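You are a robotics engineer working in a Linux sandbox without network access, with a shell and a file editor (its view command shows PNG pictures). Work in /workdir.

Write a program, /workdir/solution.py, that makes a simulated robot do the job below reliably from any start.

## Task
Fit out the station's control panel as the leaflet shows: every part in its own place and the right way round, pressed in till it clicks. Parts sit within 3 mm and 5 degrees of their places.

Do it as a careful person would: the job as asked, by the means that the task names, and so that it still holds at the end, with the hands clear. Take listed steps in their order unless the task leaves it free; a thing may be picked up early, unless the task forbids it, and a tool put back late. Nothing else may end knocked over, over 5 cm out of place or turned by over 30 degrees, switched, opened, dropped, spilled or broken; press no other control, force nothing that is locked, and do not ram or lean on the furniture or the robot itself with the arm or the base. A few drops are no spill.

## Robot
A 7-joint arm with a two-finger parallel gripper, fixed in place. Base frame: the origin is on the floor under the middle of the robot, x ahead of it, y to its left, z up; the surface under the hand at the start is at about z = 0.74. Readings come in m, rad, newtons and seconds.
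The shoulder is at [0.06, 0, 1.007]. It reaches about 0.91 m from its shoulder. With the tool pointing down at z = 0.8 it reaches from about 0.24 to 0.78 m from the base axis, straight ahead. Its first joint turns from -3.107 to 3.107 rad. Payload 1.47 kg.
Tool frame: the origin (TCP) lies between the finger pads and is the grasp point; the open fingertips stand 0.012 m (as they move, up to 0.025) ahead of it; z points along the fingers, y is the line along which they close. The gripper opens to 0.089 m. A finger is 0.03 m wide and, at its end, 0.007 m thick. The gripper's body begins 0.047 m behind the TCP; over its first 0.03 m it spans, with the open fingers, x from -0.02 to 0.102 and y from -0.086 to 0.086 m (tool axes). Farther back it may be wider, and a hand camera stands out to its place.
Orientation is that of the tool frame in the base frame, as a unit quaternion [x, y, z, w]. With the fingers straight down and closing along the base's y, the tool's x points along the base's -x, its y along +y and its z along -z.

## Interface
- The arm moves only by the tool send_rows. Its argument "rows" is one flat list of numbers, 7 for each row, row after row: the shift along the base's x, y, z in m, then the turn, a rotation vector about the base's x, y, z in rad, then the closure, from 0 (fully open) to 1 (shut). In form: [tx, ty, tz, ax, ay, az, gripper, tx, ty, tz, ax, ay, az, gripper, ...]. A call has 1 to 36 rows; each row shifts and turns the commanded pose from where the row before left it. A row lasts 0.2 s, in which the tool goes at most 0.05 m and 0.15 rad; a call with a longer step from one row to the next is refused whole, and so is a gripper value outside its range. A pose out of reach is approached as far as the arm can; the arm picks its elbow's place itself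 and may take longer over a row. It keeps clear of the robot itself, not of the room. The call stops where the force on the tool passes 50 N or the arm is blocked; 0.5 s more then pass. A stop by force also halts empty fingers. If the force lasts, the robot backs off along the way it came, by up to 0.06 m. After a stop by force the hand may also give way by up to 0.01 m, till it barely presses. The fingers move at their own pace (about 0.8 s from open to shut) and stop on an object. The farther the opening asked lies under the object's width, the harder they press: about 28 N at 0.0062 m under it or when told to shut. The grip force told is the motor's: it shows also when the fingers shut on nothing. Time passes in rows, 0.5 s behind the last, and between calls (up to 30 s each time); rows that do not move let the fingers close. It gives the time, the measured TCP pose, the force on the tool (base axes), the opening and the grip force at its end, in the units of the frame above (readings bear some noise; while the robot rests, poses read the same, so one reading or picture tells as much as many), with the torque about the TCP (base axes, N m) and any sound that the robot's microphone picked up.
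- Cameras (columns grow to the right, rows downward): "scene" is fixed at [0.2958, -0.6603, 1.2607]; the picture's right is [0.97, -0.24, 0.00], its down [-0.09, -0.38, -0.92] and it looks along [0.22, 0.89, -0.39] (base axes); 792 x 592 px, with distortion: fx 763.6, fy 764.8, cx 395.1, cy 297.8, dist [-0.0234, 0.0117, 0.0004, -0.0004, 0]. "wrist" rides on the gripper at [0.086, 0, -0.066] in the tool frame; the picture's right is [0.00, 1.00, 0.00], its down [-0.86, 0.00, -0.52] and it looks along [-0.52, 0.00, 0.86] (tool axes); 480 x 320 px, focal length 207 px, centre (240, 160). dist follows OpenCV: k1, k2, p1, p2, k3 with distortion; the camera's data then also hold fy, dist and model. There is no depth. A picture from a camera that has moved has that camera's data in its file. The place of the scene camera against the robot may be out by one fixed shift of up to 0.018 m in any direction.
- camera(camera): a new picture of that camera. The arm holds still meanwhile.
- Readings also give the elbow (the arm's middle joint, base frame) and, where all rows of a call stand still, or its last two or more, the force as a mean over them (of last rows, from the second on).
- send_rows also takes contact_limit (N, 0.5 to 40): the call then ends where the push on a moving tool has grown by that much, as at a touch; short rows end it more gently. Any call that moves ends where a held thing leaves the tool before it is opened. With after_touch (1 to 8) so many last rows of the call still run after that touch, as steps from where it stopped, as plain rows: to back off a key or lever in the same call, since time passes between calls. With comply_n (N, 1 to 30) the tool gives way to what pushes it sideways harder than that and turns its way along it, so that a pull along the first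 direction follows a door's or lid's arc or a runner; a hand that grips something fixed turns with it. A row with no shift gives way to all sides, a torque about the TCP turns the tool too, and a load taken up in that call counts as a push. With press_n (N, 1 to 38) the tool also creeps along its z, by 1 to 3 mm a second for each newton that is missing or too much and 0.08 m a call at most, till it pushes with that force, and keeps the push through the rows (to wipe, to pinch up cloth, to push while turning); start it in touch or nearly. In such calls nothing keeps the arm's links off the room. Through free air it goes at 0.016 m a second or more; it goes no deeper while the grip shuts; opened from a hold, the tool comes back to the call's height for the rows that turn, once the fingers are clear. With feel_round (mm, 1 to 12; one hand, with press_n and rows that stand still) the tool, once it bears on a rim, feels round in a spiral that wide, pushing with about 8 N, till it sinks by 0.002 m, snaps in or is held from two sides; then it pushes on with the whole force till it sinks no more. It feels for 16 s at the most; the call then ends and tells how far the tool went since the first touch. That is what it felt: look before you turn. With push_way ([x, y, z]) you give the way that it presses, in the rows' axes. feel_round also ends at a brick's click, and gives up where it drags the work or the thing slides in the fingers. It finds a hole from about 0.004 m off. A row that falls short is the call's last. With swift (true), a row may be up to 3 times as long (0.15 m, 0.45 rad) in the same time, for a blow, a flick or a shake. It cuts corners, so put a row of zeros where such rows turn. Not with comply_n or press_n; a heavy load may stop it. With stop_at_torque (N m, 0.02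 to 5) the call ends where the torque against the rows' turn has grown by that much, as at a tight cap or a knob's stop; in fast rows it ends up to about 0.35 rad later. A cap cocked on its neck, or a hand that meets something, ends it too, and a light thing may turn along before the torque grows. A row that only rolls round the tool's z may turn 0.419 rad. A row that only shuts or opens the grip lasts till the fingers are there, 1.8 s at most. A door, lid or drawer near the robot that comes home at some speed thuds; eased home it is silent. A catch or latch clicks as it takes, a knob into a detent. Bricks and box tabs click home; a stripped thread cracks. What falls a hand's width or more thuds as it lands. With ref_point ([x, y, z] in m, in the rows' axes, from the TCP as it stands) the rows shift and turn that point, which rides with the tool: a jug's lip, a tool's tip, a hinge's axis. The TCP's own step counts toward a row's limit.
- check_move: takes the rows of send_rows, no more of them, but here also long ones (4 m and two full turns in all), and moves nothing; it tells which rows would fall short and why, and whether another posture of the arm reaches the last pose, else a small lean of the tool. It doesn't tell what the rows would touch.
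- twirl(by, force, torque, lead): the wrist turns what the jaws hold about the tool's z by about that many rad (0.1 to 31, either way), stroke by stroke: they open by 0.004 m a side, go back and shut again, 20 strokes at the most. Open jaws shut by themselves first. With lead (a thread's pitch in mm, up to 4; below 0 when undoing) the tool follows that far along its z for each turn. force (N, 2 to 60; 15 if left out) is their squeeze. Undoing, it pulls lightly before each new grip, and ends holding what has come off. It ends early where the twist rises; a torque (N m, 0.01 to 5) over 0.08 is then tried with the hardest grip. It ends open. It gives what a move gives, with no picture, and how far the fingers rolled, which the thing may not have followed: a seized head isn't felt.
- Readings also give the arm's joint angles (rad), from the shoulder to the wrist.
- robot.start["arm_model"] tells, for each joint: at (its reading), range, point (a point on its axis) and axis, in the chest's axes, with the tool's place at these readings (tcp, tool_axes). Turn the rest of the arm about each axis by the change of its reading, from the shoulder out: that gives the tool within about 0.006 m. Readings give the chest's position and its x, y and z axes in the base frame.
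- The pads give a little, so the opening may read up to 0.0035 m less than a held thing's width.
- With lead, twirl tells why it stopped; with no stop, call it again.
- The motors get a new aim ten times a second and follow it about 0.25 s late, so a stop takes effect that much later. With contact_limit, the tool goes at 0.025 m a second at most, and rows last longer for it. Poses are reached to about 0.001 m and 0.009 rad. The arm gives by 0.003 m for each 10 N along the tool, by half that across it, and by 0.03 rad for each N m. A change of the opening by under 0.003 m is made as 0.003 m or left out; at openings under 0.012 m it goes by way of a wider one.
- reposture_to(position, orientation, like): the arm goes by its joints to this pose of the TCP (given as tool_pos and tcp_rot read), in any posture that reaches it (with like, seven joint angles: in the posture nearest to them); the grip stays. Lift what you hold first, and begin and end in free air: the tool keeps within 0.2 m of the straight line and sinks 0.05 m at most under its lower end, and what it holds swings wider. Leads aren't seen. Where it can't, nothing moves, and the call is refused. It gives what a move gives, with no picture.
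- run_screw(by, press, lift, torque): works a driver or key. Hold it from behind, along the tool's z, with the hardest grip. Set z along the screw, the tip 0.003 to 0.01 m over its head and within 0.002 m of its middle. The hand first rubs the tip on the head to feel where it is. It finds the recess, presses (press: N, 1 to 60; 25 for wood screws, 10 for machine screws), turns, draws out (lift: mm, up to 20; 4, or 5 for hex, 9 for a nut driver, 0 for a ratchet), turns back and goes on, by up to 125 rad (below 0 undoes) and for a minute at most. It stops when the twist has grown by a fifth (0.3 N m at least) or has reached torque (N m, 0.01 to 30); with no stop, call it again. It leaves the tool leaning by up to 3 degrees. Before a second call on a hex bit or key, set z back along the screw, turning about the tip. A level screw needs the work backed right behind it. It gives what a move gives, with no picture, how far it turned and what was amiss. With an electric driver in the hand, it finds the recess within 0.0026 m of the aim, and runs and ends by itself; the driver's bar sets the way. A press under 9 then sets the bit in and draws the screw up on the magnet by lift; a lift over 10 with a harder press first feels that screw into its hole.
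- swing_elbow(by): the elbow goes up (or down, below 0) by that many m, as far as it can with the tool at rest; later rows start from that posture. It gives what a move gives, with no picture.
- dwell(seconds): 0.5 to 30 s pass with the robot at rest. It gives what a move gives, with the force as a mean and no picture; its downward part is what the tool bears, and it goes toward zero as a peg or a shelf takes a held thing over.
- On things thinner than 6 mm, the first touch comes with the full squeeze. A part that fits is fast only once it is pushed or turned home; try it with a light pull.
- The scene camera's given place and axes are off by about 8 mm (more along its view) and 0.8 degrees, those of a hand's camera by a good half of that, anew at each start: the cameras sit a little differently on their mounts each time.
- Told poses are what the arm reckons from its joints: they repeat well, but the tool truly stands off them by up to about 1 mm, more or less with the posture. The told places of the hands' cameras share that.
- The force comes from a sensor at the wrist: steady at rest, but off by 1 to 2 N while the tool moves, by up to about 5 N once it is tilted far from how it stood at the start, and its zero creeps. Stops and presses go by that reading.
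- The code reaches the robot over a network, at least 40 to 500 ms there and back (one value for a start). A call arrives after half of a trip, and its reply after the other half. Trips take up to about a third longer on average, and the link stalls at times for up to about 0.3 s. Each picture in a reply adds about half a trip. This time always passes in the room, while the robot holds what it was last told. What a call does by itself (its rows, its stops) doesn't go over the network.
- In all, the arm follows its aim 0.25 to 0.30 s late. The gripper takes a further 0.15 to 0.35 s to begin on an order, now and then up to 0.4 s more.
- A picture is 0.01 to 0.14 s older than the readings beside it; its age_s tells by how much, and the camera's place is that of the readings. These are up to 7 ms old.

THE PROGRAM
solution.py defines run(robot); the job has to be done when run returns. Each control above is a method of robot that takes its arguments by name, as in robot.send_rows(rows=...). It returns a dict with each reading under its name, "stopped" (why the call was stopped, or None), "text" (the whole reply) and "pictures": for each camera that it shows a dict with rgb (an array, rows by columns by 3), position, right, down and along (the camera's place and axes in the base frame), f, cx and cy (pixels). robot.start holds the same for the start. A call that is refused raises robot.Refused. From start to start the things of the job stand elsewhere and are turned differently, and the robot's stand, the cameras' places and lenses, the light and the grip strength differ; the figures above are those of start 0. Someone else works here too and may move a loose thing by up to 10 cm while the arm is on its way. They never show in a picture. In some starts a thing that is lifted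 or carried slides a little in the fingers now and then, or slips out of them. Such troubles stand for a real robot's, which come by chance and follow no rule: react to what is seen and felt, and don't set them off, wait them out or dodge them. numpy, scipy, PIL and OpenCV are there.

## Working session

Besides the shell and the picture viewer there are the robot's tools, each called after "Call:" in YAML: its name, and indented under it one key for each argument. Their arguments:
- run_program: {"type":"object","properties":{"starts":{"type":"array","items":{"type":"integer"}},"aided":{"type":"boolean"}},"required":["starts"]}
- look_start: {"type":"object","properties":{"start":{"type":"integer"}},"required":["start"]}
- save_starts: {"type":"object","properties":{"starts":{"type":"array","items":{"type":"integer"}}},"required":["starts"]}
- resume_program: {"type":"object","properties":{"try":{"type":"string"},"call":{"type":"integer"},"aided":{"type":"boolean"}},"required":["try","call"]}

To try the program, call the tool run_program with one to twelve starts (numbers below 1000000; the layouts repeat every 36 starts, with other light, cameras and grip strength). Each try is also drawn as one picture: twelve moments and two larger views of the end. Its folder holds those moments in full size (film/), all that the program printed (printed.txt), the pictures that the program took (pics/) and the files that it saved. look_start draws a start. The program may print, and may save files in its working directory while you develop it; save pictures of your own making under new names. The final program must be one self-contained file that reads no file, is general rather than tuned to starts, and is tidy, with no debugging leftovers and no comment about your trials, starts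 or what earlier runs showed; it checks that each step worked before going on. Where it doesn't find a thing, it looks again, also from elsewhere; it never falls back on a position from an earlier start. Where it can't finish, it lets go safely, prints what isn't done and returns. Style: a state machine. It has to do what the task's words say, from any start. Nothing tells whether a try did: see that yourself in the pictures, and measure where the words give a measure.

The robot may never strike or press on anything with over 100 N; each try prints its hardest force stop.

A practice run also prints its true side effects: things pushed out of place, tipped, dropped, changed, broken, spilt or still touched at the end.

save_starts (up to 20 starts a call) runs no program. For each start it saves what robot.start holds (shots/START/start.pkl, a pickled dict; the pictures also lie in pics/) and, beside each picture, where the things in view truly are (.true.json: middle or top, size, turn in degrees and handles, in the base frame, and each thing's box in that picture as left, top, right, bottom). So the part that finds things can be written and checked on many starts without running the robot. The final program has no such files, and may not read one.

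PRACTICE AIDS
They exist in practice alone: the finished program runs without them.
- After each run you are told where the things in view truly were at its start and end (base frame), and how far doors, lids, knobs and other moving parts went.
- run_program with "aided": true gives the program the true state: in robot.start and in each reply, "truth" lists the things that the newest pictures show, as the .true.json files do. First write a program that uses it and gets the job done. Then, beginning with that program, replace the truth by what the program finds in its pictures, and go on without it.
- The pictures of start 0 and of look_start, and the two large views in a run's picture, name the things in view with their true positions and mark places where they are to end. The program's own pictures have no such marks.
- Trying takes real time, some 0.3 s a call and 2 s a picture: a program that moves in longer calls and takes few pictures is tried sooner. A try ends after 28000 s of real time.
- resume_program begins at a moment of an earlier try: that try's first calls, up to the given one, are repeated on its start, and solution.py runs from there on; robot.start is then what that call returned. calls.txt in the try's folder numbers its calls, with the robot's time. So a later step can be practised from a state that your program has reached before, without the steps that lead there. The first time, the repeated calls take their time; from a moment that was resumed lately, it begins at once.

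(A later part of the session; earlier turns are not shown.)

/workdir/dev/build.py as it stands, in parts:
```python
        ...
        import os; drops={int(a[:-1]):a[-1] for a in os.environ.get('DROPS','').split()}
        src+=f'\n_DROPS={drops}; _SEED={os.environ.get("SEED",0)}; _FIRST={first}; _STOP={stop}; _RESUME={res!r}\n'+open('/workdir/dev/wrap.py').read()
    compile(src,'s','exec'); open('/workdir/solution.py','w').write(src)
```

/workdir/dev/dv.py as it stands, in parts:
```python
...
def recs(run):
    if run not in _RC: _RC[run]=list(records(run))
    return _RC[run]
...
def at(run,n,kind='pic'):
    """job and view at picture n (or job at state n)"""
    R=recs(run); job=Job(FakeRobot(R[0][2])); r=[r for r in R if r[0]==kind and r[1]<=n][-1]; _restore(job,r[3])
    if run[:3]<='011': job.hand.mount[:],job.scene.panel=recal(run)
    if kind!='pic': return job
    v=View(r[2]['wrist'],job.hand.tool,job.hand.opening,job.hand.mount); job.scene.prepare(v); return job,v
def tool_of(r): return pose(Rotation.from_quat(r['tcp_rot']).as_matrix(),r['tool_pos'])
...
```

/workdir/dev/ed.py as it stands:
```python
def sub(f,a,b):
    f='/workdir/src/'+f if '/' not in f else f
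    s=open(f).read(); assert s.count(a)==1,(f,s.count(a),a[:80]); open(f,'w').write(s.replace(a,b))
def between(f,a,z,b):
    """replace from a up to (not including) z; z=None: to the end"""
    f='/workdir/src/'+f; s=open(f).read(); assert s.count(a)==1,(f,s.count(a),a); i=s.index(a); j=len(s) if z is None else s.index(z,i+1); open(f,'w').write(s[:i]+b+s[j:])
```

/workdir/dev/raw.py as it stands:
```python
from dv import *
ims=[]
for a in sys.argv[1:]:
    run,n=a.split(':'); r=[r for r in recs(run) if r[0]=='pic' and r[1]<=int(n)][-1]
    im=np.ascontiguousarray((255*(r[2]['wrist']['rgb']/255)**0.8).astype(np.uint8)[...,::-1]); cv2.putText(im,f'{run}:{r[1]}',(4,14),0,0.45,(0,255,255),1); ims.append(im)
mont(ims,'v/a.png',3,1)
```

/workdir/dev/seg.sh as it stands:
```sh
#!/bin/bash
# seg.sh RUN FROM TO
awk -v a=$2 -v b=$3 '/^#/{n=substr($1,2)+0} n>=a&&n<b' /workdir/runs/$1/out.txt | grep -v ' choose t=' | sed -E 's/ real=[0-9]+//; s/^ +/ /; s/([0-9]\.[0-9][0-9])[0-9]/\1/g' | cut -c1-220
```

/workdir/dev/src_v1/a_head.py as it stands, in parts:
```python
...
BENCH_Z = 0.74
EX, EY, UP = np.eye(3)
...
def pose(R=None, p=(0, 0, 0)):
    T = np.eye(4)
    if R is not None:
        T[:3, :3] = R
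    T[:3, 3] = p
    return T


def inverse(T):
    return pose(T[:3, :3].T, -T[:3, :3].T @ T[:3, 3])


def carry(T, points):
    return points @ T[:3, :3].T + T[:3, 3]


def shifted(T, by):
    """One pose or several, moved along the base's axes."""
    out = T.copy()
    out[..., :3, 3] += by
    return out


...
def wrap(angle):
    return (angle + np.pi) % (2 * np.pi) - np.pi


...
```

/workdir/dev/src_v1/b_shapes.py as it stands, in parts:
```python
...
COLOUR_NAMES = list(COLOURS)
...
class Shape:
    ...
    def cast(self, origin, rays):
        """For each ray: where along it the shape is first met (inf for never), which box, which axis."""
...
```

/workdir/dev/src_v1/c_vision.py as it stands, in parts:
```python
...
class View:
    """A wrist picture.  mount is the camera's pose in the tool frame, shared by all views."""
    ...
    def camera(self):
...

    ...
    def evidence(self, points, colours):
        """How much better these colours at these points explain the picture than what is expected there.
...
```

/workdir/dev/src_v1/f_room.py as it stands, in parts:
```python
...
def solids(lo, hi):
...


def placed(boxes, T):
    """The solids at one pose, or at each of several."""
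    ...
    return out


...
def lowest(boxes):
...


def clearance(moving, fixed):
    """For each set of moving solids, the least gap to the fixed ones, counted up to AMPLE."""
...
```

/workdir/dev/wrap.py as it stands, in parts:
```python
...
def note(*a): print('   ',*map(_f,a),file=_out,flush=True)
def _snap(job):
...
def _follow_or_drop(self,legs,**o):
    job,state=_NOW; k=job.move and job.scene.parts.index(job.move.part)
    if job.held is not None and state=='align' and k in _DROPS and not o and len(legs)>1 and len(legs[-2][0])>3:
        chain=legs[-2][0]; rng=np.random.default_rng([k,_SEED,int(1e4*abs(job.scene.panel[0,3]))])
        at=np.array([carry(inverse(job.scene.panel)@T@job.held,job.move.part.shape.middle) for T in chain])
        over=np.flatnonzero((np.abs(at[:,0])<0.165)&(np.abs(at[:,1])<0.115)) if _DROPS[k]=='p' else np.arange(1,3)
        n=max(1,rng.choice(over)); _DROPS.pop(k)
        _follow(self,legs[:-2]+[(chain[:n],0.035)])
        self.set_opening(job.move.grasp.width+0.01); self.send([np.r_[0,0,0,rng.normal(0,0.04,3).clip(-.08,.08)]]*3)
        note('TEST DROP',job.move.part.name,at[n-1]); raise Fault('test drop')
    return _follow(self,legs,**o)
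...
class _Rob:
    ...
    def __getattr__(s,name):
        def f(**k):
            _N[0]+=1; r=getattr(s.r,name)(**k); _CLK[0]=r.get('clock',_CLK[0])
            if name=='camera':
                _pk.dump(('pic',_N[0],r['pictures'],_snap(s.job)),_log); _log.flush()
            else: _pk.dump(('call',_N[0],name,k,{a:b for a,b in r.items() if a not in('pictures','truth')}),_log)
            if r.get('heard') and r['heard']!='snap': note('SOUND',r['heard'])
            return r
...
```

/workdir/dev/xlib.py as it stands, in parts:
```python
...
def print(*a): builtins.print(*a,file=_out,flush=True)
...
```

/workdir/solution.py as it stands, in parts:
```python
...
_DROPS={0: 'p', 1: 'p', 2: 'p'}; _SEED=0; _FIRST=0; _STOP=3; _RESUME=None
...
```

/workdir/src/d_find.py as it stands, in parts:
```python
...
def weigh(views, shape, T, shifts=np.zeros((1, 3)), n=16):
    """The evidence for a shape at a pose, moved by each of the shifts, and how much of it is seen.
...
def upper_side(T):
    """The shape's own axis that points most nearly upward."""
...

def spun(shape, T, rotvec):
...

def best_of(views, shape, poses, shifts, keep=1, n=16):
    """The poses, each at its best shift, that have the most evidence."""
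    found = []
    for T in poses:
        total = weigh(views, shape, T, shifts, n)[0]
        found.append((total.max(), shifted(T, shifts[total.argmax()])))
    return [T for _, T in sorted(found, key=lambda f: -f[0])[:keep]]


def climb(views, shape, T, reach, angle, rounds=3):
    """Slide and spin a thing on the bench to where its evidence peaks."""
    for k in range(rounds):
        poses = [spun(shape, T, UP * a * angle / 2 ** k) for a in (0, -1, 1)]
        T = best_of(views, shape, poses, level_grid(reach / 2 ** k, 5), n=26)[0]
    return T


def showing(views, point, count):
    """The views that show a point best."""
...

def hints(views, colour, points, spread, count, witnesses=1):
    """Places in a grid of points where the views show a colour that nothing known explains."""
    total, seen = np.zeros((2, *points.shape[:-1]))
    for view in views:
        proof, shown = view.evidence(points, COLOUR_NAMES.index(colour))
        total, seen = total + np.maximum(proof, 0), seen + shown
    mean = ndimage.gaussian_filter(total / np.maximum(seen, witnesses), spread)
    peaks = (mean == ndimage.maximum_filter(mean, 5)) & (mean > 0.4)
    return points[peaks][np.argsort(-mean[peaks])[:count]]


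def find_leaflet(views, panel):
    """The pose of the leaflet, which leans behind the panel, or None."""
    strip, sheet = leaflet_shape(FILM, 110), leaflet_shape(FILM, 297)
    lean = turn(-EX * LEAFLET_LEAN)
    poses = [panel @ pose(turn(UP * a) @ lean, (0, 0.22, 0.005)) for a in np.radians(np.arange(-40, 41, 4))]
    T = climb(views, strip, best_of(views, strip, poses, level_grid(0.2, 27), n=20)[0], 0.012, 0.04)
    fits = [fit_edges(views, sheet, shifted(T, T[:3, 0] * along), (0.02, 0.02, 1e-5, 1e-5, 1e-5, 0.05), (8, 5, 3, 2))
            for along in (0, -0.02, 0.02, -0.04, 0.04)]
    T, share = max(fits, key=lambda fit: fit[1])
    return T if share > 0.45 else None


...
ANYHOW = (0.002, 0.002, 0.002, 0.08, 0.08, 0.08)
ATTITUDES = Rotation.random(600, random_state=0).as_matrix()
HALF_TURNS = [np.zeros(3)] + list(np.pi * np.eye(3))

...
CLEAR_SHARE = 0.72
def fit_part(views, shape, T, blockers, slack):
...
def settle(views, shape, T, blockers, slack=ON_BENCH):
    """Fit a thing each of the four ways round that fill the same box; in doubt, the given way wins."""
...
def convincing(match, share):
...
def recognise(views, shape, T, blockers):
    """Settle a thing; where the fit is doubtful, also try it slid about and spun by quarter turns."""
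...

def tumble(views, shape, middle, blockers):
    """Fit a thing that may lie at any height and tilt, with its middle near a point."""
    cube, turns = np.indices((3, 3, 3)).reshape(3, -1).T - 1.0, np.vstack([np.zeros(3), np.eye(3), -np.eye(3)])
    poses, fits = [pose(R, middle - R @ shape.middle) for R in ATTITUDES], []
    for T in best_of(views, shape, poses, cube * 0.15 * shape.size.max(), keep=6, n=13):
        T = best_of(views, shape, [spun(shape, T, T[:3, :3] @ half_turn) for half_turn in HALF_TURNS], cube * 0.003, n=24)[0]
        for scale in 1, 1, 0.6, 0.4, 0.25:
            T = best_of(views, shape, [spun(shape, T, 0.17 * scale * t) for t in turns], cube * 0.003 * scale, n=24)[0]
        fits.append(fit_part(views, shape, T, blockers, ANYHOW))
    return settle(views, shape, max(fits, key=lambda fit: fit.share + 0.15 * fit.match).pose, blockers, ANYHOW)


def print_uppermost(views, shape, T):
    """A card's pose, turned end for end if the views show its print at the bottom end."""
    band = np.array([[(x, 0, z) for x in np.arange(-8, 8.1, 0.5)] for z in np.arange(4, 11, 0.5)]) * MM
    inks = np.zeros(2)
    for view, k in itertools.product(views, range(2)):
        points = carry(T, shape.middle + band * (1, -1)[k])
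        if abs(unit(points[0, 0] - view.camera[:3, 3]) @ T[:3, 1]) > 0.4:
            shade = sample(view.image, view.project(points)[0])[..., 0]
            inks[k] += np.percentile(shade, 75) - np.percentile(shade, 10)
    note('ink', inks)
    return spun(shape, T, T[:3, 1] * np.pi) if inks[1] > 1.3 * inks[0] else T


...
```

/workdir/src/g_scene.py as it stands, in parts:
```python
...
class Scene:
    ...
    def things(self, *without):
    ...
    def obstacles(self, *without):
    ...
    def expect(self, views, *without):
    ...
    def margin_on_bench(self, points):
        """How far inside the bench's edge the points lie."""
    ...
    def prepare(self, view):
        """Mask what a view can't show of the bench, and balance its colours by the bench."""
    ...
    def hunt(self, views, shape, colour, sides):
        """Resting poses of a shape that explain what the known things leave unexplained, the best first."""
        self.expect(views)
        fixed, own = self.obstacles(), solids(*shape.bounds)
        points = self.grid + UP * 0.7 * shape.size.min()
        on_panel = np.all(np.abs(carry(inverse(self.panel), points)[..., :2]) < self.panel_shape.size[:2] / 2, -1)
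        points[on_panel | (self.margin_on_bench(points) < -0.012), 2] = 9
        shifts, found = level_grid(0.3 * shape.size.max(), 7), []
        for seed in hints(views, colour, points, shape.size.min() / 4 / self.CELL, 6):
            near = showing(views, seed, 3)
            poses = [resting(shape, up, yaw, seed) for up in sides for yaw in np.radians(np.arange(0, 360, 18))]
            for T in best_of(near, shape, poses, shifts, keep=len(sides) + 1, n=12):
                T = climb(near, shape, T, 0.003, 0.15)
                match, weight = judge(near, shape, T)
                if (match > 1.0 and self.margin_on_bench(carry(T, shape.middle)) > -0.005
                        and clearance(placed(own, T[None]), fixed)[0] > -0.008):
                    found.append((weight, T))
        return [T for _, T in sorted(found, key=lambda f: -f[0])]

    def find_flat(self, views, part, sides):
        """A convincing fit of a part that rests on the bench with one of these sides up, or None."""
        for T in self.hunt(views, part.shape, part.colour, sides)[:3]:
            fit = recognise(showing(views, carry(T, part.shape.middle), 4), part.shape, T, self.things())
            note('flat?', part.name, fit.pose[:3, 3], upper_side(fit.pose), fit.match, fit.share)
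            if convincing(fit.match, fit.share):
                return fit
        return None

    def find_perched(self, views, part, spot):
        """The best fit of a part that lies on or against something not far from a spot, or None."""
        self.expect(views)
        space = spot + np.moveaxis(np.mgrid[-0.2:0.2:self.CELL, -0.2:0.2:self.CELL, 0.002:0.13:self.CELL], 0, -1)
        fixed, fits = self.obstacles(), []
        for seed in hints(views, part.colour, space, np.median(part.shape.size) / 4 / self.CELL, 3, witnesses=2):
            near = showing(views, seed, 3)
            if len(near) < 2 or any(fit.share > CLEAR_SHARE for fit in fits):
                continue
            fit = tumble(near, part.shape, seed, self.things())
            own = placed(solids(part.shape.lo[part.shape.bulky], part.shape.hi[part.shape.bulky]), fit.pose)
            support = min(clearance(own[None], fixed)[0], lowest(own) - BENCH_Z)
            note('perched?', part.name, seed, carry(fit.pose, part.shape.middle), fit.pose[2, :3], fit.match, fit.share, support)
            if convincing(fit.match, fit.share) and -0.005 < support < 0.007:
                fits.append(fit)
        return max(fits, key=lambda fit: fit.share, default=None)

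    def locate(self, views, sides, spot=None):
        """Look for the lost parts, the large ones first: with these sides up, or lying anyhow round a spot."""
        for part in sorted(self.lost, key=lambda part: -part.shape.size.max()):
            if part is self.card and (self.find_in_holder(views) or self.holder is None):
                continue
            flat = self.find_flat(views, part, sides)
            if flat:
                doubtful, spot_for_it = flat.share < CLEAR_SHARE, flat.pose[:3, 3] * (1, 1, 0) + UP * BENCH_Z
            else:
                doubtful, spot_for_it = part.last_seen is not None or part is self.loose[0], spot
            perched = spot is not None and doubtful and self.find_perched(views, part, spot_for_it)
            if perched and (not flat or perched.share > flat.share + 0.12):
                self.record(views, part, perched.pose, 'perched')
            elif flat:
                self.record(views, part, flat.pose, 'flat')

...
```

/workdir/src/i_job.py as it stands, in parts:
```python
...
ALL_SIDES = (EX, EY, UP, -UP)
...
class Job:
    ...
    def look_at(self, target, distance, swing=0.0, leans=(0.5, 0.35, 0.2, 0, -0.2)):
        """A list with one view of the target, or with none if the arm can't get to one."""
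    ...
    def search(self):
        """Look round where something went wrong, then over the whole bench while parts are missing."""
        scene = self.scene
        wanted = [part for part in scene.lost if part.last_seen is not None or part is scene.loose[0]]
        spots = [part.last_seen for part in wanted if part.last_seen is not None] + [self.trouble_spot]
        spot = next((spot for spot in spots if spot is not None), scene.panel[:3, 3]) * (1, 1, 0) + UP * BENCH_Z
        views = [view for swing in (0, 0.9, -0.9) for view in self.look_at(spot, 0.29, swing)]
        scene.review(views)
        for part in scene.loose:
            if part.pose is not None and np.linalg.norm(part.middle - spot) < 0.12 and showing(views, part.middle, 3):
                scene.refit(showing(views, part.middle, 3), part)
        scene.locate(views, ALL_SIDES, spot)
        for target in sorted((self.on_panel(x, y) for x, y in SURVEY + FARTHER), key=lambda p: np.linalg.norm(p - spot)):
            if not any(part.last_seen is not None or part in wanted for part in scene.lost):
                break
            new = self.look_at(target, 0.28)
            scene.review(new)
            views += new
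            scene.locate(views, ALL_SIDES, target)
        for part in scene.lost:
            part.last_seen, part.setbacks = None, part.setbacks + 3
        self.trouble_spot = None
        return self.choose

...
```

View /workdir/v/a.png

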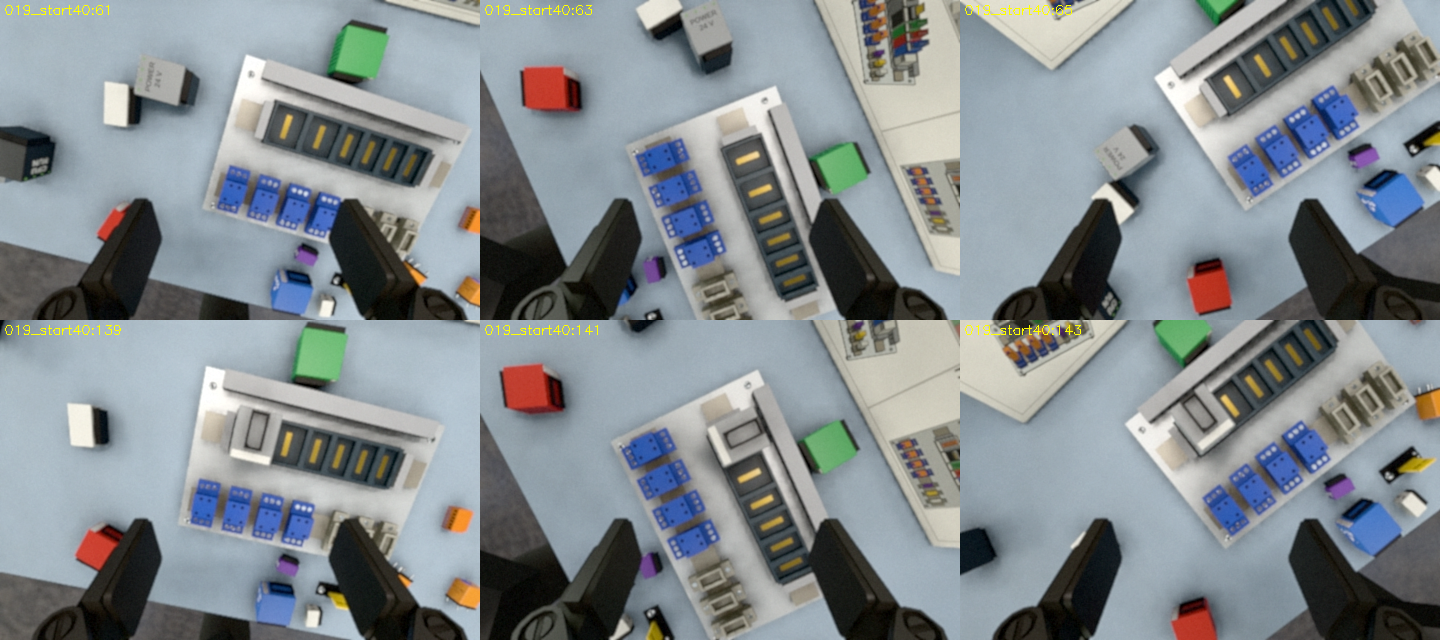

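```bash
cd /workdir && bash dev/seg.sh 019_start40 214 248 | grep -v "travel\|ways" | cut -c1-150 | awk '!s[$0]++' | head -24; bash dev/seg.sh 019_start40 308 345 | grep -v "travel\|ways" | cut -c1-150; rm -f v/a.png; python dev/raw.py 019_start40:{220,222,224,226,310,317}
```

```text
#214 align t=537
 TEST DROP input module [-0.07 0.02 0.14]
 FAULT Fault('test drop')
#216 recover t=544
#218 search t=547
 perched? input module [0.41 0.51 0.74] [0.41 0.51 0.75] [0.85 -0.52 0.01] 2.92 0.64 -0.0276
 perched? input module [0.41 0.51 0.74] [0.40 0.50 0.74] [-0.88 -0.46 -0.06] 2.81 0.33 -0.0221
 perched? input module [0.41 0.51 0.74] [0.41 0.50 0.76] [0.84 -0.52 0.08] 2.67 0.25 -0.0297
 perched? input module [0.41 0.51 0.75] [0.41 0.50 0.77] [0.77 -0.62 0.05] 2.75 0.90 -0.0243
 perched? input module [0.40 0.51 0.74] [0.40 0.50 0.74] [0.88 -0.46 0.03] 2.89 0.26 -0.0294
 perched? input module [0.41 0.49 0.74] [0.40 0.51 0.74] [-0.85 -0.51 -0.01] 2.90 0.11 -0.0279
 perched? input module [0.41 0.49 0.80] [0.40 0.51 0.8] [-0.99 0.06 0.09] 2.82 0.47 -0.0455
 perched? input module [0.50 0.41 0.74] [0.51 0.39 0.73] [0.47 -0.21 -0.85] 1.95 0.66 -0.0408
 perched? input module [0.51 0.43 0.74] [0.49 0.44 0.73] [0.68 -0.47 0.55] 0.56 0.46 -0.044
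 perched? input module [0.49 0.43 0.74] [0.48 0.45 0.72] [-0.72 -0.00 -0.68] 1.59 0 -0.0429
#308 inspect t=813
 move output module flat [1 0 0] [0 0 1] 2.60
 refit output module flat [0.00 0.00] [1 0 0] 2.73 0.80
#310 take t=821
 down [0.29 -0.34 0.01] 0.00694
 width 0.04 0.0506 0.10
 FAULT Fault('the fingers did not close on the part')
#313 recover t=827
#315 search t=831
 missing output module -2.66
 missing end module -2.25
 flat? output module [0.15 0.50 0.75] [1 0 0] 2.68 0.88
 flat? end module [0.22 0.65 0.75] [1 0 0] 2.66 0.73
#321 inspect t=841
 move output module flat [1 0 0] [0 0 1] 2.60
 refit output module flat [0.00 0.00] [1 0 0] 2.67 0.79
#328 take t=851
 down [-0.18 0.26 -0.32] 0.00023
 width 0.05 0.0506 27.00
#331 set_down t=858
 grip 2.56 [0.00 0.24 -0.87] 1.66 [0.78 0.78 0.5] SLID
 placed [-0.03 1.00 25.90] True [0.3 0.7 0.4]
 FAULT Fault('the part did not reach the bench')
#335 recover t=865
#337 put_away t=868
#337 set_down t=868
 NO LOW ROUTE
 grip 0.17 [-0.15 0.06 -0.34] 0.16 [0.72 0.72 0.46] 
 placed [0.95 0.19 -1.09] False [-0.2 -0.1 1.4]
#344 inspect t=888
 move output module flat [0 0 1] plug 3.60
 refit output module flat [0.00 0.03] [0 0 1] 2.53 0.69
```

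View /workdir/v/a.png

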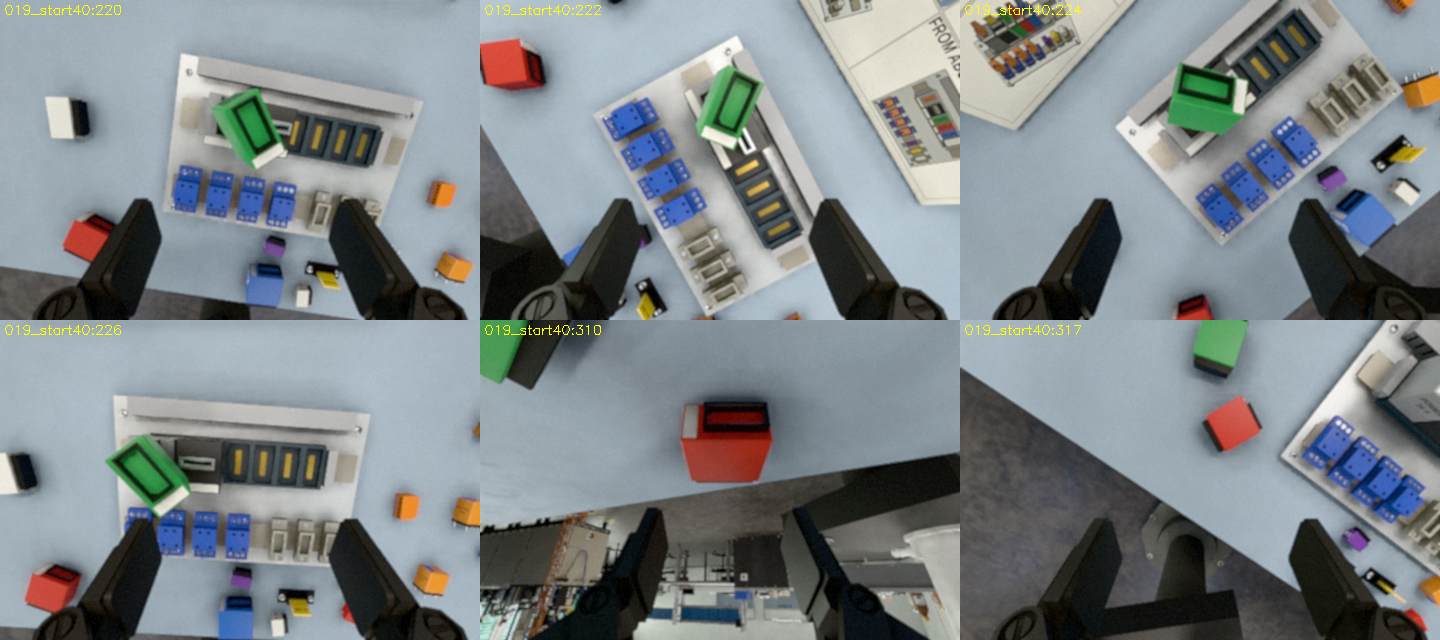

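```bash
cd /workdir && python - <<'E'
import sys; sys.path.insert(0,'/workdir/dev')
from ed import sub,between
between('d_find.py',"def best_of(","def climb(",'''def best_of(views, shape, poses, shifts, keep=1, n=16, by_pixels=False):
    """The poses, each at its best shift, that have the most evidence; by_pixels suits unknown heights."""
    found, eyes = [], np.array([view.camera[:3, 3] for view in views])
    for T in poses:
        total = weigh(views, shape, T, shifts, n)[0]
        if by_pixels:
            total /= np.square(carry(T, shape.middle) + shifts[:, None] - eyes).sum((1, 2))
        found.append((total.max(), shifted(T, shifts[total.argmax()])))
    return [T for _, T in sorted(found, key=lambda f: -f[0])[:keep]]


''')
between('d_find.py',"def hints(","def find_leaflet(",'''def hints(views, colour, points, allowed, spread, count, witnesses=1):
    """Places among the allowed ones of a grid where the views show a colour that nothing known explains."""
    total, seen = np.zeros((2, np.count_nonzero(allowed)))
    for view in views:
        proof, shown = view.evidence(points[allowed], COLOUR_NAMES.index(colour))
        total, seen = total + np.maximum(proof, 0), seen + shown
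    mean = np.zeros(allowed.shape)
    mean[allowed] = total / np.maximum(seen, witnesses)
    mean = ndimage.gaussian_filter(mean, spread, mode='constant')
    peaks = (mean == ndimage.maximum_filter(mean, 5)) & (mean > 0.4)
    return points[peaks][np.argsort(-mean[peaks])[:count]]


''')
between('d_find.py',"def tumble(","def print_uppermost(",'''def tumble(views, shape, middle, blockers):
    """Fit a thing that may lie at any height and tilt, with its middle near a point."""
    cube, turns = np.indices((3, 3, 3)).reshape(3, -1).T - 1.0, np.vstack([np.zeros(3), np.eye(3), -np.eye(3)])

    def improved(T, rotvecs, reach):
        return best_of(views, shape, [spun(shape, T, r) for r in rotvecs], cube * reach, n=24, by_pixels=True)[0]

    poses, fits = [pose(R, middle - R @ shape.middle) for R in ATTITUDES], []
    for T in best_of(views, shape, poses, cube * 0.15 * shape.size.max(), keep=6, n=13, by_pixels=True):
        T = improved(T, HALF_TURNS @ T[:3, :3].T, 0.004)
        for scale in 1, 1, 1, 0.6, 0.4, 0.25:
            T = improved(T, turns * 0.17 * scale, 0.003 * scale)
        fits.append(fit_part(views, shape, T, blockers, ANYHOW))
    return settle(views, shape, max(fits, key=lambda fit: fit.share + 0.15 * fit.match).pose, blockers, ANYHOW)


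''')
sub('d_find.py',"HALF_TURNS = [np.zeros(3)] + list(np.pi * np.eye(3))","HALF_TURNS = np.vstack([np.zeros(3), np.pi * np.eye(3)])")
sub('g_scene.py',"""        points[on_panel | (self.margin_on_bench(points) < -0.012), 2] = 9
""","""        allowed = ~on_panel & (self.margin_on_bench(points) > -0.012)
""")
sub('g_scene.py',"hints(views, colour, points, shape.size.min() / 4 / self.CELL, 6)","hints(views, colour, points, allowed, shape.size.min() / 4 / self.CELL, 6)")
between('g_scene.py',"    def find_flat(","    def locate(",'''    def find_flat(self, views, part, sides):
        """The best convincing fit of a part that rests on the bench with one of these sides up, or None."""
        fits = []
        for T in self.hunt(views, part.shape, part.colour, sides)[:len(sides) + 2]:
            near = showing(views, carry(T, part.shape.middle), 4)
            if near and not any(fit.share > CLEAR_SHARE for fit in fits):
                fit = recognise(near, part.shape, T, self.things())
                note('flat?', part.name, fit.pose[:3, 3], upper_side(fit.pose), fit.match, fit.share)
                fits += [fit] * bool(convincing(fit.match, fit.share))
        return max(fits, key=lambda fit: fit.share + 0.1 * (fit is fits[0]), default=None)

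    def heights(self, points):
        """How high the known things stand over these points of the bench."""
        eye, out = points.mean((0, 1)) + UP * 50, np.zeros(points.shape[:2])
        for shape, T in self.things():
            reach = shape.cast(carry(inverse(T), eye), (points - eye).reshape(-1, 3) @ T[:3, :3])[0]
            out = np.maximum(out, 50 * (1 - reach.reshape(out.shape)))
        return out

    def find_perched(self, views, part, spot):
        """The best convincing fit of a part that lies on or against something near a spot, or None."""
        shape, fixed, fits = part.shape, self.obstacles(), []
        space = np.moveaxis(np.mgrid[-0.2:0.2:self.CELL, -0.2:0.2:self.CELL, 0:0.18:self.CELL], 0, -1)
        under, z = self.heights(spot + space[:, :, 0]), space[..., 2]
        round_about = ndimage.maximum_filter(under, 1 + int(shape.size.max() / self.CELL))
        allowed = (z > under[..., None] - self.CELL / 2) & (z < round_about[..., None] + shape.size.max())
        allowed &= self.margin_on_bench(spot + space[:, :, :1]) > 0
        self.expect(views)
        spread = np.median(shape.size) / 4 / self.CELL
        for seed in hints(views, part.colour, spot + space, allowed, spread, 3, witnesses=2):
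            near = showing(views, seed, 4)
            if len(near) > 1 and not any(fit.share > CLEAR_SHARE for fit in fits):
                fit = tumble(near, shape, seed, self.things())
                own = placed(solids(shape.lo[shape.bulky], shape.hi[shape.bulky]), fit.pose)
                support = min(clearance(own[None], fixed)[0], lowest(own) - BENCH_Z)
                note('perched?', part.name, seed, carry(fit.pose, shape.middle), fit.pose[2, :3], fit.match, fit.share, support)
                fits += [fit] * bool(convincing(fit.match, fit.share) and -0.005 < support < 0.007)
        return max(fits, key=lambda fit: fit.share, default=None)

''')
sub('i_job.py',"views = [view for swing in (0, 0.9, -0.9) for view in self.look_at(spot, 0.29, swing)]",
 "views = self.look_at(spot, 0.32) + [view for swing in (1.3, -1.3)\n                                            for view in self.look_at(spot, 0.32, swing, (0, 0.2, -0.2, 0.4))]")
# harness: random drops, truth logged
sub('/workdir/dev/wrap.py',"        n=max(1,rng.choice(over)); _DROPS.pop(k)\n","        n=max(1,rng.choice(over))\n        if _DROPS.pop(k)=='p' and rng.random()>_CHANCE: return _follow(self,legs,**o)\n")
sub('/workdir/dev/wrap.py',"_pk.dump(('pic',_N[0],r['pictures'],_snap(s.job)),_log)","_pk.dump(('pic',_N[0],r['pictures'],_snap(s.job),r.get('truth')),_log)")
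sub('/workdir/dev/build.py',"_SEED={","_CHANCE={os.environ.get(\"CHANCE\",1)}; _SEED={")
E
cat > dev/t33.py <<'E'
# t33.py RUN CALL [nviews]: redo the search that begins at state CALL
from dv import *
import dv
def search_views(run,n,count=3):
    R=recs(run); job=at(run,n,'state'); P=[r for r in R if r[0]=='pic' and r[1]>n][:count]
    V=[job.scene.prepare(View(r[2]['wrist'],tool_of(r[3]['reply']),r[3]['reply']['gripper_width'],job.hand.mount)) for r in P]
    return job,V,P
if __name__=='__main__':
    job,V,P=search_views(sys.argv[1],int(sys.argv[2]),int(sys.argv[3]) if len(sys.argv)>3 else 3); sc=job.scene
    lost=list(sc.lost); spot=job.trouble_spot*(1,1,0)+UP*BENCH_Z
    t=time.time(); sc.locate(V,ALL_SIDES,spot); print(time.time()-t)
    for p in lost: print(p.name,p.lie,p.pose is not None and (p.middle,p.pose[2,:3]))
E
python dev/t33.py 019_start40 218 6; python dev/t33.py 019_start40 59 3
```

```text
perched? input module [0.413, 0.508, 0.848] [0.41, 0.501, 0.856] [-0.202, -0.976, 0.078] 1.822 0.33 -0.004
perched? input module [0.431, 0.532, 0.776] [0.408, 0.506, 0.783] [-0.951, -0.309, 0.024] 2.798 0.809 -0.031
perched? input module [0.389, 0.478, 0.776] [0.415, 0.505, 0.801] [0.994, 0.003, -0.106] 2.665 0.279 -0.035
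7.352820634841919
input module flat False
flat? power module [0.315, 0.605, 0.761] [1.0, 0.0, 0.0] 1.988 0.415
flat? power module [0.315, 0.606, 0.761] [1.0, 0.0, 0.0] 1.999 0.402
flat? power module [0.32, 0.607, 0.765] [-0.0, -1.0, -0.0] 2.388 0.702
flat? power module [0.32, 0.607, 0.765] [-0.0, -1.0, -0.0] 2.389 0.702
flat? power module [0.314, 0.605, 0.761] [1.0, 0.0, 0.0] 2.039 0.402
perched? power module [0.294, 0.635, 0.764] [0.296, 0.628, 0.764] [0.005, -0.999, 0.033] 2.458 0.73 -0.002
7.487947463989258
power module flat (array([0.2968, 0.6276, 0.7648]), array([-0.0004, -1.    ,  0.0023]))
```

```bash
cd /workdir && DROPS="0p 1p 2p 3p 4p 5p 6p 7p 8p 9p 10b 11p 12p 13p 14p 15p 16p 17p" CHANCE=0.33 python dev/build.py dev
```

```text
(no output)
```

Call:
run_program:
  starts: [0,3,40,43,47,49,54,56]
  aided: true

```text
start 0: the program ran to its end; ended at 2229 s after 1089 calls; force stops 0; side effects: none; picture: runs/020_start0/film.png
truly, at the start (base frame, m): power module middle [0.377, 0.52, 0.761], turned 92.0 degrees; processor module middle [0.146, 0.579, 0.761], turned 25.0 degrees; input module middle [0.307, 0.68, 0.754], turned 144.0 degrees; output module middle [0.195, 0.381, 0.754], turned -105.0 degrees; analogue module middle [0.297, 0.26, 0.754], turned -47.0 degrees; end module middle [0.259, 0.487, 0.752], turned 105.0 degrees; orange terminal block middle [0.507, 0.122, 0.748], turned -124.0 degrees; green terminal block middle [0.711, -0.037, 0.748], turned 98.0 degrees; red terminal block middle [0.673, 0.151, 0.748], turned -92.0 degrees; blue terminal block middle [0.468, 0.084, 0.748], turned 8.0 degrees; memory card middle [0.421, 0.138, 0.76], turned -45.0 degrees; plug-in relay middle [0.374, 0.199,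 0.751], turned 166.0 degrees; plug-in relay middle [0.488, -0.004, 0.751], turned -73.0 degrees; plug-in relay middle [0.648, 0.004, 0.751], turned -76.0 degrees; plug-in relay middle [0.443, 0.17, 0.751], turned 128.0 degrees; purple fuse carrier middle [0.563, 0.166, 0.747], turned -177.0 degrees
truly, at the end (base frame, m): power module middle [0.434, 0.41, 0.796], turned -45.0 degrees; processor module middle [0.465, 0.379, 0.799], turned -45.0 degrees; input module middle [0.492, 0.353, 0.797], turned -45.0 degrees; output module middle [0.513, 0.332, 0.796], turned -45.0 degrees; analogue module middle [0.534, 0.31, 0.797], turned -45.0 degrees; end module middle [0.554, 0.29, 0.784], turned -45.0 degrees; orange terminal block middle [0.438, 0.414, 0.834], turned -45.0 degrees; green terminal block middle [0.495, 0.357, 0.834], turned -45.0 degrees; red terminal block middle [0.516, 0.335, 0.834], turned -45.0 degrees; blue terminal block middle [0.537, 0.314, 0.834], turned -45.0 degrees; memory card middle [0.408, 0.189, 0.741], turned -16.0 degrees; plug-in relay middle [0.337, 0.368, 0.792], turned -45.0 degrees; plug-in relay middle [0.397, 0.309, 0.792], turned -45.0 degrees; plug-in relay middle [0.367, 0.339, 0.792], turned -45.0 degrees; plug-in relay middle [0.426, 0.279, 0.792], turned -45.0 degrees; purple fuse carrier middle [0.463, 0.242, 0.781], turned -45.0 degrees
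Not fitted: memory card

start 3: the program ran to its end; ended at 1634 s after 841 calls; force stops 0; side effects: none; picture: runs/020_start3/film.png
truly, at the start (base frame, m): power module middle [0.346, 0.278, 0.761], turned 179.0 degrees; processor module middle [0.342, 0.02, 0.761], turned -77.0 degrees; input module middle [0.533, 0.263, 0.754], turned -19.0 degrees; output module middle [0.318, -0.116, 0.754], turned 100.0 degrees; analogue module middle [0.348, 0.156, 0.754], turned 9.0 degrees; end module middle [0.576, 0.158, 0.752], turned -170.0 degrees; orange terminal block middle [0.366, -0.513, 0.748], turned 71.0 degrees; green terminal block middle [0.45, -0.283, 0.748], turned -135.0 degrees; red terminal block middle [0.331, -0.407, 0.748], turned -146.0 degrees; blue terminal block middle [0.624, -0.317, 0.748], turned -45.0 degrees; memory card middle [0.345, -0.2, 0.76], turned -90.0 degrees; plug-in relay middle [0.612, -0.483, 0.751], turned 121.0 degrees; plug-in relay middle [0.396, -0.371, 0.751], turned 176.0 degrees; plug-in relay middle [0.304, -0.219, 0.751], turned 173.0 degrees; plug-in relay middle [0.668, -0.252, 0.751], turned -178.0 degrees; purple fuse carrier middle [0.348, -0.297, 0.747], turned -12.0 degrees
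truly, at the end (base frame, m): power module middle [0.547, -0.017, 0.796], turned -90.0 degrees; processor module middle [0.547, -0.061, 0.799], turned -90.0 degrees; input module middle [0.547, -0.098, 0.796], turned -90.0 degrees; output module middle [0.547, -0.128, 0.796], turned -90.0 degrees; analogue module middle [0.547, -0.158, 0.797], turned -90.0 degrees; end module middle [0.547, -0.186, 0.784], turned -90.0 degrees; orange terminal block middle [0.552, -0.017, 0.834], turned -90.0 degrees; green terminal block middle [0.552, -0.098, 0.834], turned -90.0 degrees; red terminal block middle [0.552, -0.128, 0.834], turned -90.0 degrees; blue terminal block middle [0.552, -0.158, 0.834], turned -90.0 degrees; memory card middle [0.552, -0.061, 0.837], turned 90.0 degrees; plug-in relay middle [0.449, 0.022, 0.792], turned -90.0 degrees; plug-in relay middle [0.449, -0.02, 0.792], turned -90.0 degrees; plug-in relay middle [0.449, -0.104, 0.792], turned -90.0 degrees; plug-in relay middle [0.449, -0.062, 0.792], turned -90.0 degrees; purple fuse carrier middle [0.449, -0.156, 0.781], turned -90.0 degrees
The panel is fitted out.

start 40: the program ran to its end; ended at 3330 s after 1637 calls; force stops 0; side effects: none; picture: runs/020_start40/film.png
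truly, at the start (base frame, m): power module middle [0.21, 0.382, 0.761], turned -137.0 degrees; processor module middle [0.082, 0.643, 0.761], turned 45.0 degrees; input module middle [0.513, 0.552, 0.754], turned 53.0 degrees; output module middle [0.138, 0.495, 0.754], turned -153.0 degrees; analogue module middle [0.299, 0.284, 0.754], turned -130.0 degrees; end module middle [0.232, 0.635, 0.752], turned -36.0 degrees; orange terminal block middle [0.587, 0.262, 0.748], turned -40.0 degrees; green terminal block middle [0.77, 0.251, 0.748], turned -42.0 degrees; red terminal block middle [0.435, 0.164, 0.748], turned -157.0 degrees; blue terminal block middle [0.647, 0.121, 0.748], turned 127.0 degrees; memory card middle [0.385, 0.244, 0.76], turned -45.0 degrees; plug-in relay middle [0.551, 0.141, 0.751], turned 42.0 degrees; plug-in relay middle [0.731, 0.282, 0.751], turned -155.0 degrees; plug-in relay middle [0.471, 0.223, 0.751], turned -155.0 degrees; plug-in relay middle [0.647, 0.196, 0.751], turned 46.0 degrees; purple fuse carrier middle [0.348, 0.327, 0.747], turned 36.0 degrees
truly, at the end (base frame, m): power module middle [0.399, 0.516, 0.796], turned -45.0 degrees; processor module middle [0.43, 0.485, 0.799], turned -45.0 degrees; input module middle [0.456, 0.459, 0.796], turned -45.0 degrees; output module middle [0.477, 0.438, 0.797], turned -45.0 degrees; analogue module middle [0.499, 0.416, 0.796], turned -45.0 degrees; end module middle [0.518, 0.397, 0.783], turned -45.0 degrees; orange terminal block middle [0.402, 0.519, 0.834], turned -45.0 degrees; green terminal block middle [0.46, 0.462, 0.834], turned -45.0 degrees; red terminal block middle [0.481, 0.441, 0.834], turned -45.0 degrees; blue terminal block middle [0.502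, 0.42, 0.834], turned -45.0 degrees; memory card middle [0.415, 0.259, 0.741], turned -161.0 degrees; plug-in relay middle [0.473, 0.37, 0.771], turned 12.0 degrees; plug-in relay middle [0.302, 0.474, 0.792], turned -45.0 degrees; plug-in relay middle [0.361, 0.415, 0.792], turned -45.0 degrees; plug-in relay middle [0.391, 0.385, 0.792], turned -45.0 degrees; purple fuse carrier middle [0.361, 0.488, 0.759], turned -73.0 degrees
Not fitted: memory card, relay 2, purple fuse carrier

start 43: the program ran to its end; ended at 2329 s after 1127 calls; force stops 0; side effects: none; picture: runs/020_start43/film.png
truly, at the start (base frame, m): power module middle [0.188, 0.68, 0.761], turned -101.0 degrees; processor module middle [0.197, 0.409, 0.761], turned 122.0 degrees; input module middle [0.299, 0.723, 0.754], turned 20.0 degrees; output module middle [0.298, 0.515, 0.754], turned -42.0 degrees; analogue module middle [0.272, 0.337, 0.754], turned 176.0 degrees; end module middle [0.226, 0.494, 0.752], turned 55.0 degrees; orange terminal block middle [0.378, 0.263, 0.748], turned -56.0 degrees; green terminal block middle [0.473, 0.123, 0.748], turned -57.0 degrees; red terminal block middle [0.608, 0.008, 0.748], turned 65.0 degrees; blue terminal block middle [0.701, 0.179, 0.748], turned -9.0 degrees; memory card middle [0.421, 0.209, 0.76], turned -45.0 degrees; plug-in relay middle [0.727, 0.282, 0.751], turned -51.0 degrees; plug-in relay middle [0.577, 0.135, 0.751], turned -89.0 degrees; plug-in relay middle [0.356, 0.186, 0.751], turned 118.0 degrees; plug-in relay middle [0.684, 0.045, 0.751], turned 15.0 degrees; purple fuse carrier middle [0.748, 0.014, 0.747], turned -16.0 degrees
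truly, at the end (base frame, m): power module middle [0.434, 0.481, 0.796], turned -45.0 degrees; processor module middle [0.465, 0.45, 0.799], turned -45.0 degrees; input module middle [0.492, 0.423, 0.796], turned -45.0 degrees; output module middle [0.513, 0.402, 0.796], turned -45.0 degrees; analogue module middle [0.534, 0.381, 0.796], turned -45.0 degrees; end module middle [0.554, 0.361, 0.784], turned -45.0 degrees; orange terminal block middle [0.438, 0.484, 0.834], turned -45.0 degrees; green terminal block middle [0.495, 0.427, 0.834], turned -45.0 degrees; red terminal block middle [0.516, 0.406, 0.834], turned -45.0 degrees; blue terminal block middle [0.537, 0.385, 0.834], turned -45.0 degrees; memory card middle [0.428, 0.233, 0.744], turned -40.0 degrees; plug-in relay middle [0.367, 0.409, 0.792], turned -45.0 degrees; plug-in relay middle [0.426, 0.35, 0.792], turned -45.0 degrees; plug-in relay middle [0.337, 0.439, 0.792], turned -45.0 degrees; plug-in relay middle [0.397, 0.38, 0.792], turned -45.0 degrees; purple fuse carrier middle [0.463, 0.313, 0.781], turned -45.0 degrees
Not fitted: memory card

start 47: the program ran to its end; ended at 1894 s after 856 calls; force stops 0; side effects: none; picture: runs/020_start47/film.png
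truly, at the start (base frame, m): power module middle [0.272, 0.529, 0.761], turned -65.0 degrees; processor module middle [0.178, 0.631, 0.761], turned -100.0 degrees; input module middle [0.187, 0.452, 0.754], turned 104.0 degrees; output module middle [0.256, 0.29, 0.754], turned -175.0 degrees; analogue module middle [0.333, 0.233, 0.754], turned -91.0 degrees; end module middle [0.114, 0.396, 0.752], turned -93.0 degrees; orange terminal block middle [0.633, 0.076, 0.748], turned -159.0 degrees; green terminal block middle [0.699, 0.213, 0.748], turned -95.0 degrees; red terminal block middle [0.726, 0.084, 0.748], turned -76.0 degrees; blue terminal block middle [0.853, -0.013, 0.748], turned 41.0 degrees; memory card middle [0.456, 0.102, 0.76], turned -45.0 degrees; plug-in relay middle [0.432, 0.175, 0.751], turned 160.0 degrees; plug-in relay middle [0.593, 0.032, 0.751], turned -148.0 degrees; plug-in relay middle [0.468, 0.005, 0.751], turned -168.0 degrees; plug-in relay middle [0.512, 0.058, 0.751], turned 48.0 degrees; purple fuse carrier middle [0.844, 0.124, 0.747], turned -76.0 degrees
truly, at the end (base frame, m): power module middle [0.47, 0.375, 0.796], turned -45.0 degrees; processor module middle [0.501, 0.344, 0.799], turned -45.0 degrees; input module middle [0.527, 0.317, 0.796], turned -45.0 degrees; output module middle [0.548, 0.296, 0.796], turned -45.0 degrees; analogue module middle [0.569, 0.275, 0.796], turned -45.0 degrees; end module middle [0.589, 0.255, 0.784], turned -45.0 degrees; orange terminal block middle [0.473, 0.378, 0.834], turned -46.0 degrees; green terminal block middle [0.53, 0.321, 0.834], turned -45.0 degrees; red terminal block middle [0.552, 0.3, 0.834], turned -45.0 degrees; blue terminal block middle [0.573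, 0.278, 0.834], turned -45.0 degrees; memory card middle [0.504, 0.347, 0.837], turned 135.0 degrees; plug-in relay middle [0.373, 0.333, 0.792], turned -45.0 degrees; plug-in relay middle [0.462, 0.244, 0.792], turned -45.0 degrees; plug-in relay middle [0.432, 0.273, 0.792], turned -45.0 degrees; plug-in relay middle [0.402, 0.303, 0.792], turned -45.0 degrees; purple fuse carrier middle [0.499, 0.207, 0.781], turned -45.0 degrees
The panel is fitted out.

start 49: the program ran to its end; ended at 2626 s after 1238 calls; force stops 0; side effects: none; picture: runs/020_start49/film.png
truly, at the start (base frame, m): power module middle [0.406, 0.571, 0.761], turned 148.0 degrees; processor module middle [0.202, 0.321, 0.761], turned -50.0 degrees; input module middle [0.073, 0.483, 0.754], turned -23.0 degrees; output module middle [0.163, 0.431, 0.754], turned 69.0 degrees; analogue module middle [0.532, 0.45, 0.754], turned -47.0 degrees; end module middle [0.117, 0.612, 0.752], turned -41.0 degrees; orange terminal block middle [0.619, 0.347, 0.748], turned -146.0 degrees; green terminal block middle [0.375, 0.216, 0.748], turned -158.0 degrees; red terminal block middle [0.573, 0.128, 0.748], turned -143.0 degrees; blue terminal block middle [0.626, -0.088, 0.748], turned -161.0 degrees; memory card middle [0.421, 0.138, 0.76], turned -45.0 degrees; plug-in relay middle [0.31, 0.251, 0.751], turned -64.0 degrees; plug-in relay middle [0.712, 0.059, 0.751], turned -35.0 degrees; plug-in relay middle [0.554, 0.046, 0.751], turned 75.0 degrees; plug-in relay middle [0.749, -0.007, 0.751], turned 63.0 degrees; purple fuse carrier middle [0.626, 0.151, 0.747], turned 157.0 degrees
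truly, at the end (base frame, m): power module middle [0.434, 0.41, 0.797], turned -45.0 degrees; processor module middle [0.465, 0.379, 0.8], turned -45.0 degrees; input module middle [0.492, 0.353, 0.797], turned -45.0 degrees; output module middle [0.513, 0.332, 0.796], turned -45.0 degrees; analogue module middle [0.534, 0.31, 0.797], turned -45.0 degrees; end module middle [0.554, 0.29, 0.783], turned -45.0 degrees; orange terminal block middle [0.896, 0.332, 0.752], turned 133.0 degrees; green terminal block middle [0.495, 0.357, 0.834], turned -45.0 degrees; red terminal block middle [0.516, 0.335, 0.834], turned -45.0 degrees; blue terminal block middle [0.537, 0.314, 0.834], turned -45.0 degrees; memory card middle [0.331, 0.539, 0.756], turned -30.0 degrees; plug-in relay middle [0.337, 0.368, 0.792], turned -45.0 degrees; plug-in relay middle [0.426, 0.279, 0.792], turned -45.0 degrees; plug-in relay middle [0.367, 0.339, 0.792], turned -45.0 degrees; plug-in relay middle [0.397, 0.309, 0.792], turned -45.0 degrees; purple fuse carrier middle [0.463, 0.242, 0.781], turned -45.0 degrees
Not fitted: terminal block of the power module, memory card

start 54: the program ran to its end; ended at 3268 s after 1593 calls; force stops 0; side effects: none; picture: runs/020_start54/film.png
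truly, at the start (base frame, m): power module middle [0.352, 0.32, 0.761], turned -143.0 degrees; processor module middle [0.443, 0.314, 0.761], turned -94.0 degrees; input module middle [0.394, 0.446, 0.754], turned -154.0 degrees; output module middle [0.375, 0.223, 0.754], turned -126.0 degrees; analogue module middle [0.604, 0.373, 0.754], turned 110.0 degrees; end module middle [0.369, 0.125, 0.752], turned 98.0 degrees; orange terminal block middle [0.47, -0.246, 0.748], turned -168.0 degrees; green terminal block middle [0.313, -0.219, 0.748], turned -179.0 degrees; red terminal block middle [0.471, -0.37, 0.748], turned 70.0 degrees; blue terminal block middle [0.585, -0.234, 0.748], turned -146.0 degrees; memory card middle [0.345, -0.05, 0.76], turned -90.0 degrees; plug-in relay middle [0.388, -0.263, 0.751], turned -134.0 degrees; plug-in relay middle [0.351, -0.416, 0.751], turned 155.0 degrees; plug-in relay middle [0.528, -0.156, 0.751], turned 143.0 degrees; plug-in relay middle [0.648, -0.32, 0.751], turned -29.0 degrees; purple fuse carrier middle [0.653, -0.381, 0.747], turned -130.0 degrees
truly, at the end (base frame, m): 
Not fitted: terminal block of the output module, memory card, white fuse carrier

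start 56: the program ran to its end; ended at 2203 s after 991 calls; force stops 0; side effects: none; picture: runs/020_start56/film.png
truly, at the start (base frame, m): power module middle [0.297, 0.441, 0.761], turned 71.0 degrees; processor module middle [0.204, 0.554, 0.761], turned -55.0 degrees; input module middle [0.373, 0.688, 0.754], turned -50.0 degrees; output module middle [0.205, 0.343, 0.754], turned 95.0 degrees; analogue module middle [0.343, 0.214, 0.754], turned 106.0 degrees; end module middle [0.21, 0.653, 0.752], turned -144.0 degrees; orange terminal block middle [0.631, 0.229, 0.748], turned 8.0 degrees; green terminal block middle [0.563, 0.031, 0.748], turned -121.0 degrees; red terminal block middle [0.553, 0.154, 0.748], turned -147.0 degrees; blue terminal block middle [0.627, -0.041, 0.748], turned -81.0 degrees; memory card middle [0.421, 0.138, 0.76], turned -45.0 degrees; plug-in relay middle [0.787, 0.181, 0.751], turned -171.0 degrees; plug-in relay middle [0.688, 0.267, 0.751], turned -38.0 degrees; plug-in relay middle [0.672, 0.171, 0.751], turned 159.0 degrees; plug-in relay middle [0.727, 0.216, 0.751], turned 47.0 degrees; purple fuse carrier middle [0.495, 0.083, 0.747], turned 80.0 degrees
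truly, at the end (base frame, m): power module middle [0.434, 0.41, 0.796], turned -45.0 degrees; processor module middle [0.465, 0.379, 0.799], turned -45.0 degrees; input module middle [0.492, 0.353, 0.796], turned -45.0 degrees; output module middle [0.513, 0.331, 0.796], turned -45.0 degrees; analogue module middle [0.534, 0.31, 0.797], turned -45.0 degrees; end module middle [0.554, 0.29, 0.784], turned -45.0 degrees; orange terminal block middle [0.438, 0.414, 0.834], turned -45.0 degrees; green terminal block middle [0.495, 0.356, 0.834], turned -45.0 degrees; red terminal block middle [0.516, 0.335, 0.834], turned -45.0 degrees; blue terminal block middle [0.537, 0.314, 0.834], turned -45.0 degrees; memory card middle [0.469, 0.383, 0.837], turned -45.0 degrees; plug-in relay middle [0.426, 0.279, 0.792], turned -45.0 degrees; plug-in relay middle [0.397, 0.309, 0.792], turned -45.0 degrees; plug-in relay middle [0.337, 0.368, 0.792], turned -45.0 degrees; plug-in relay middle [0.367, 0.339, 0.792], turned -45.0 degrees; purple fuse carrier middle [0.463, 0.242, 0.781], turned 135.0 degrees
The panel is fitted out.
```

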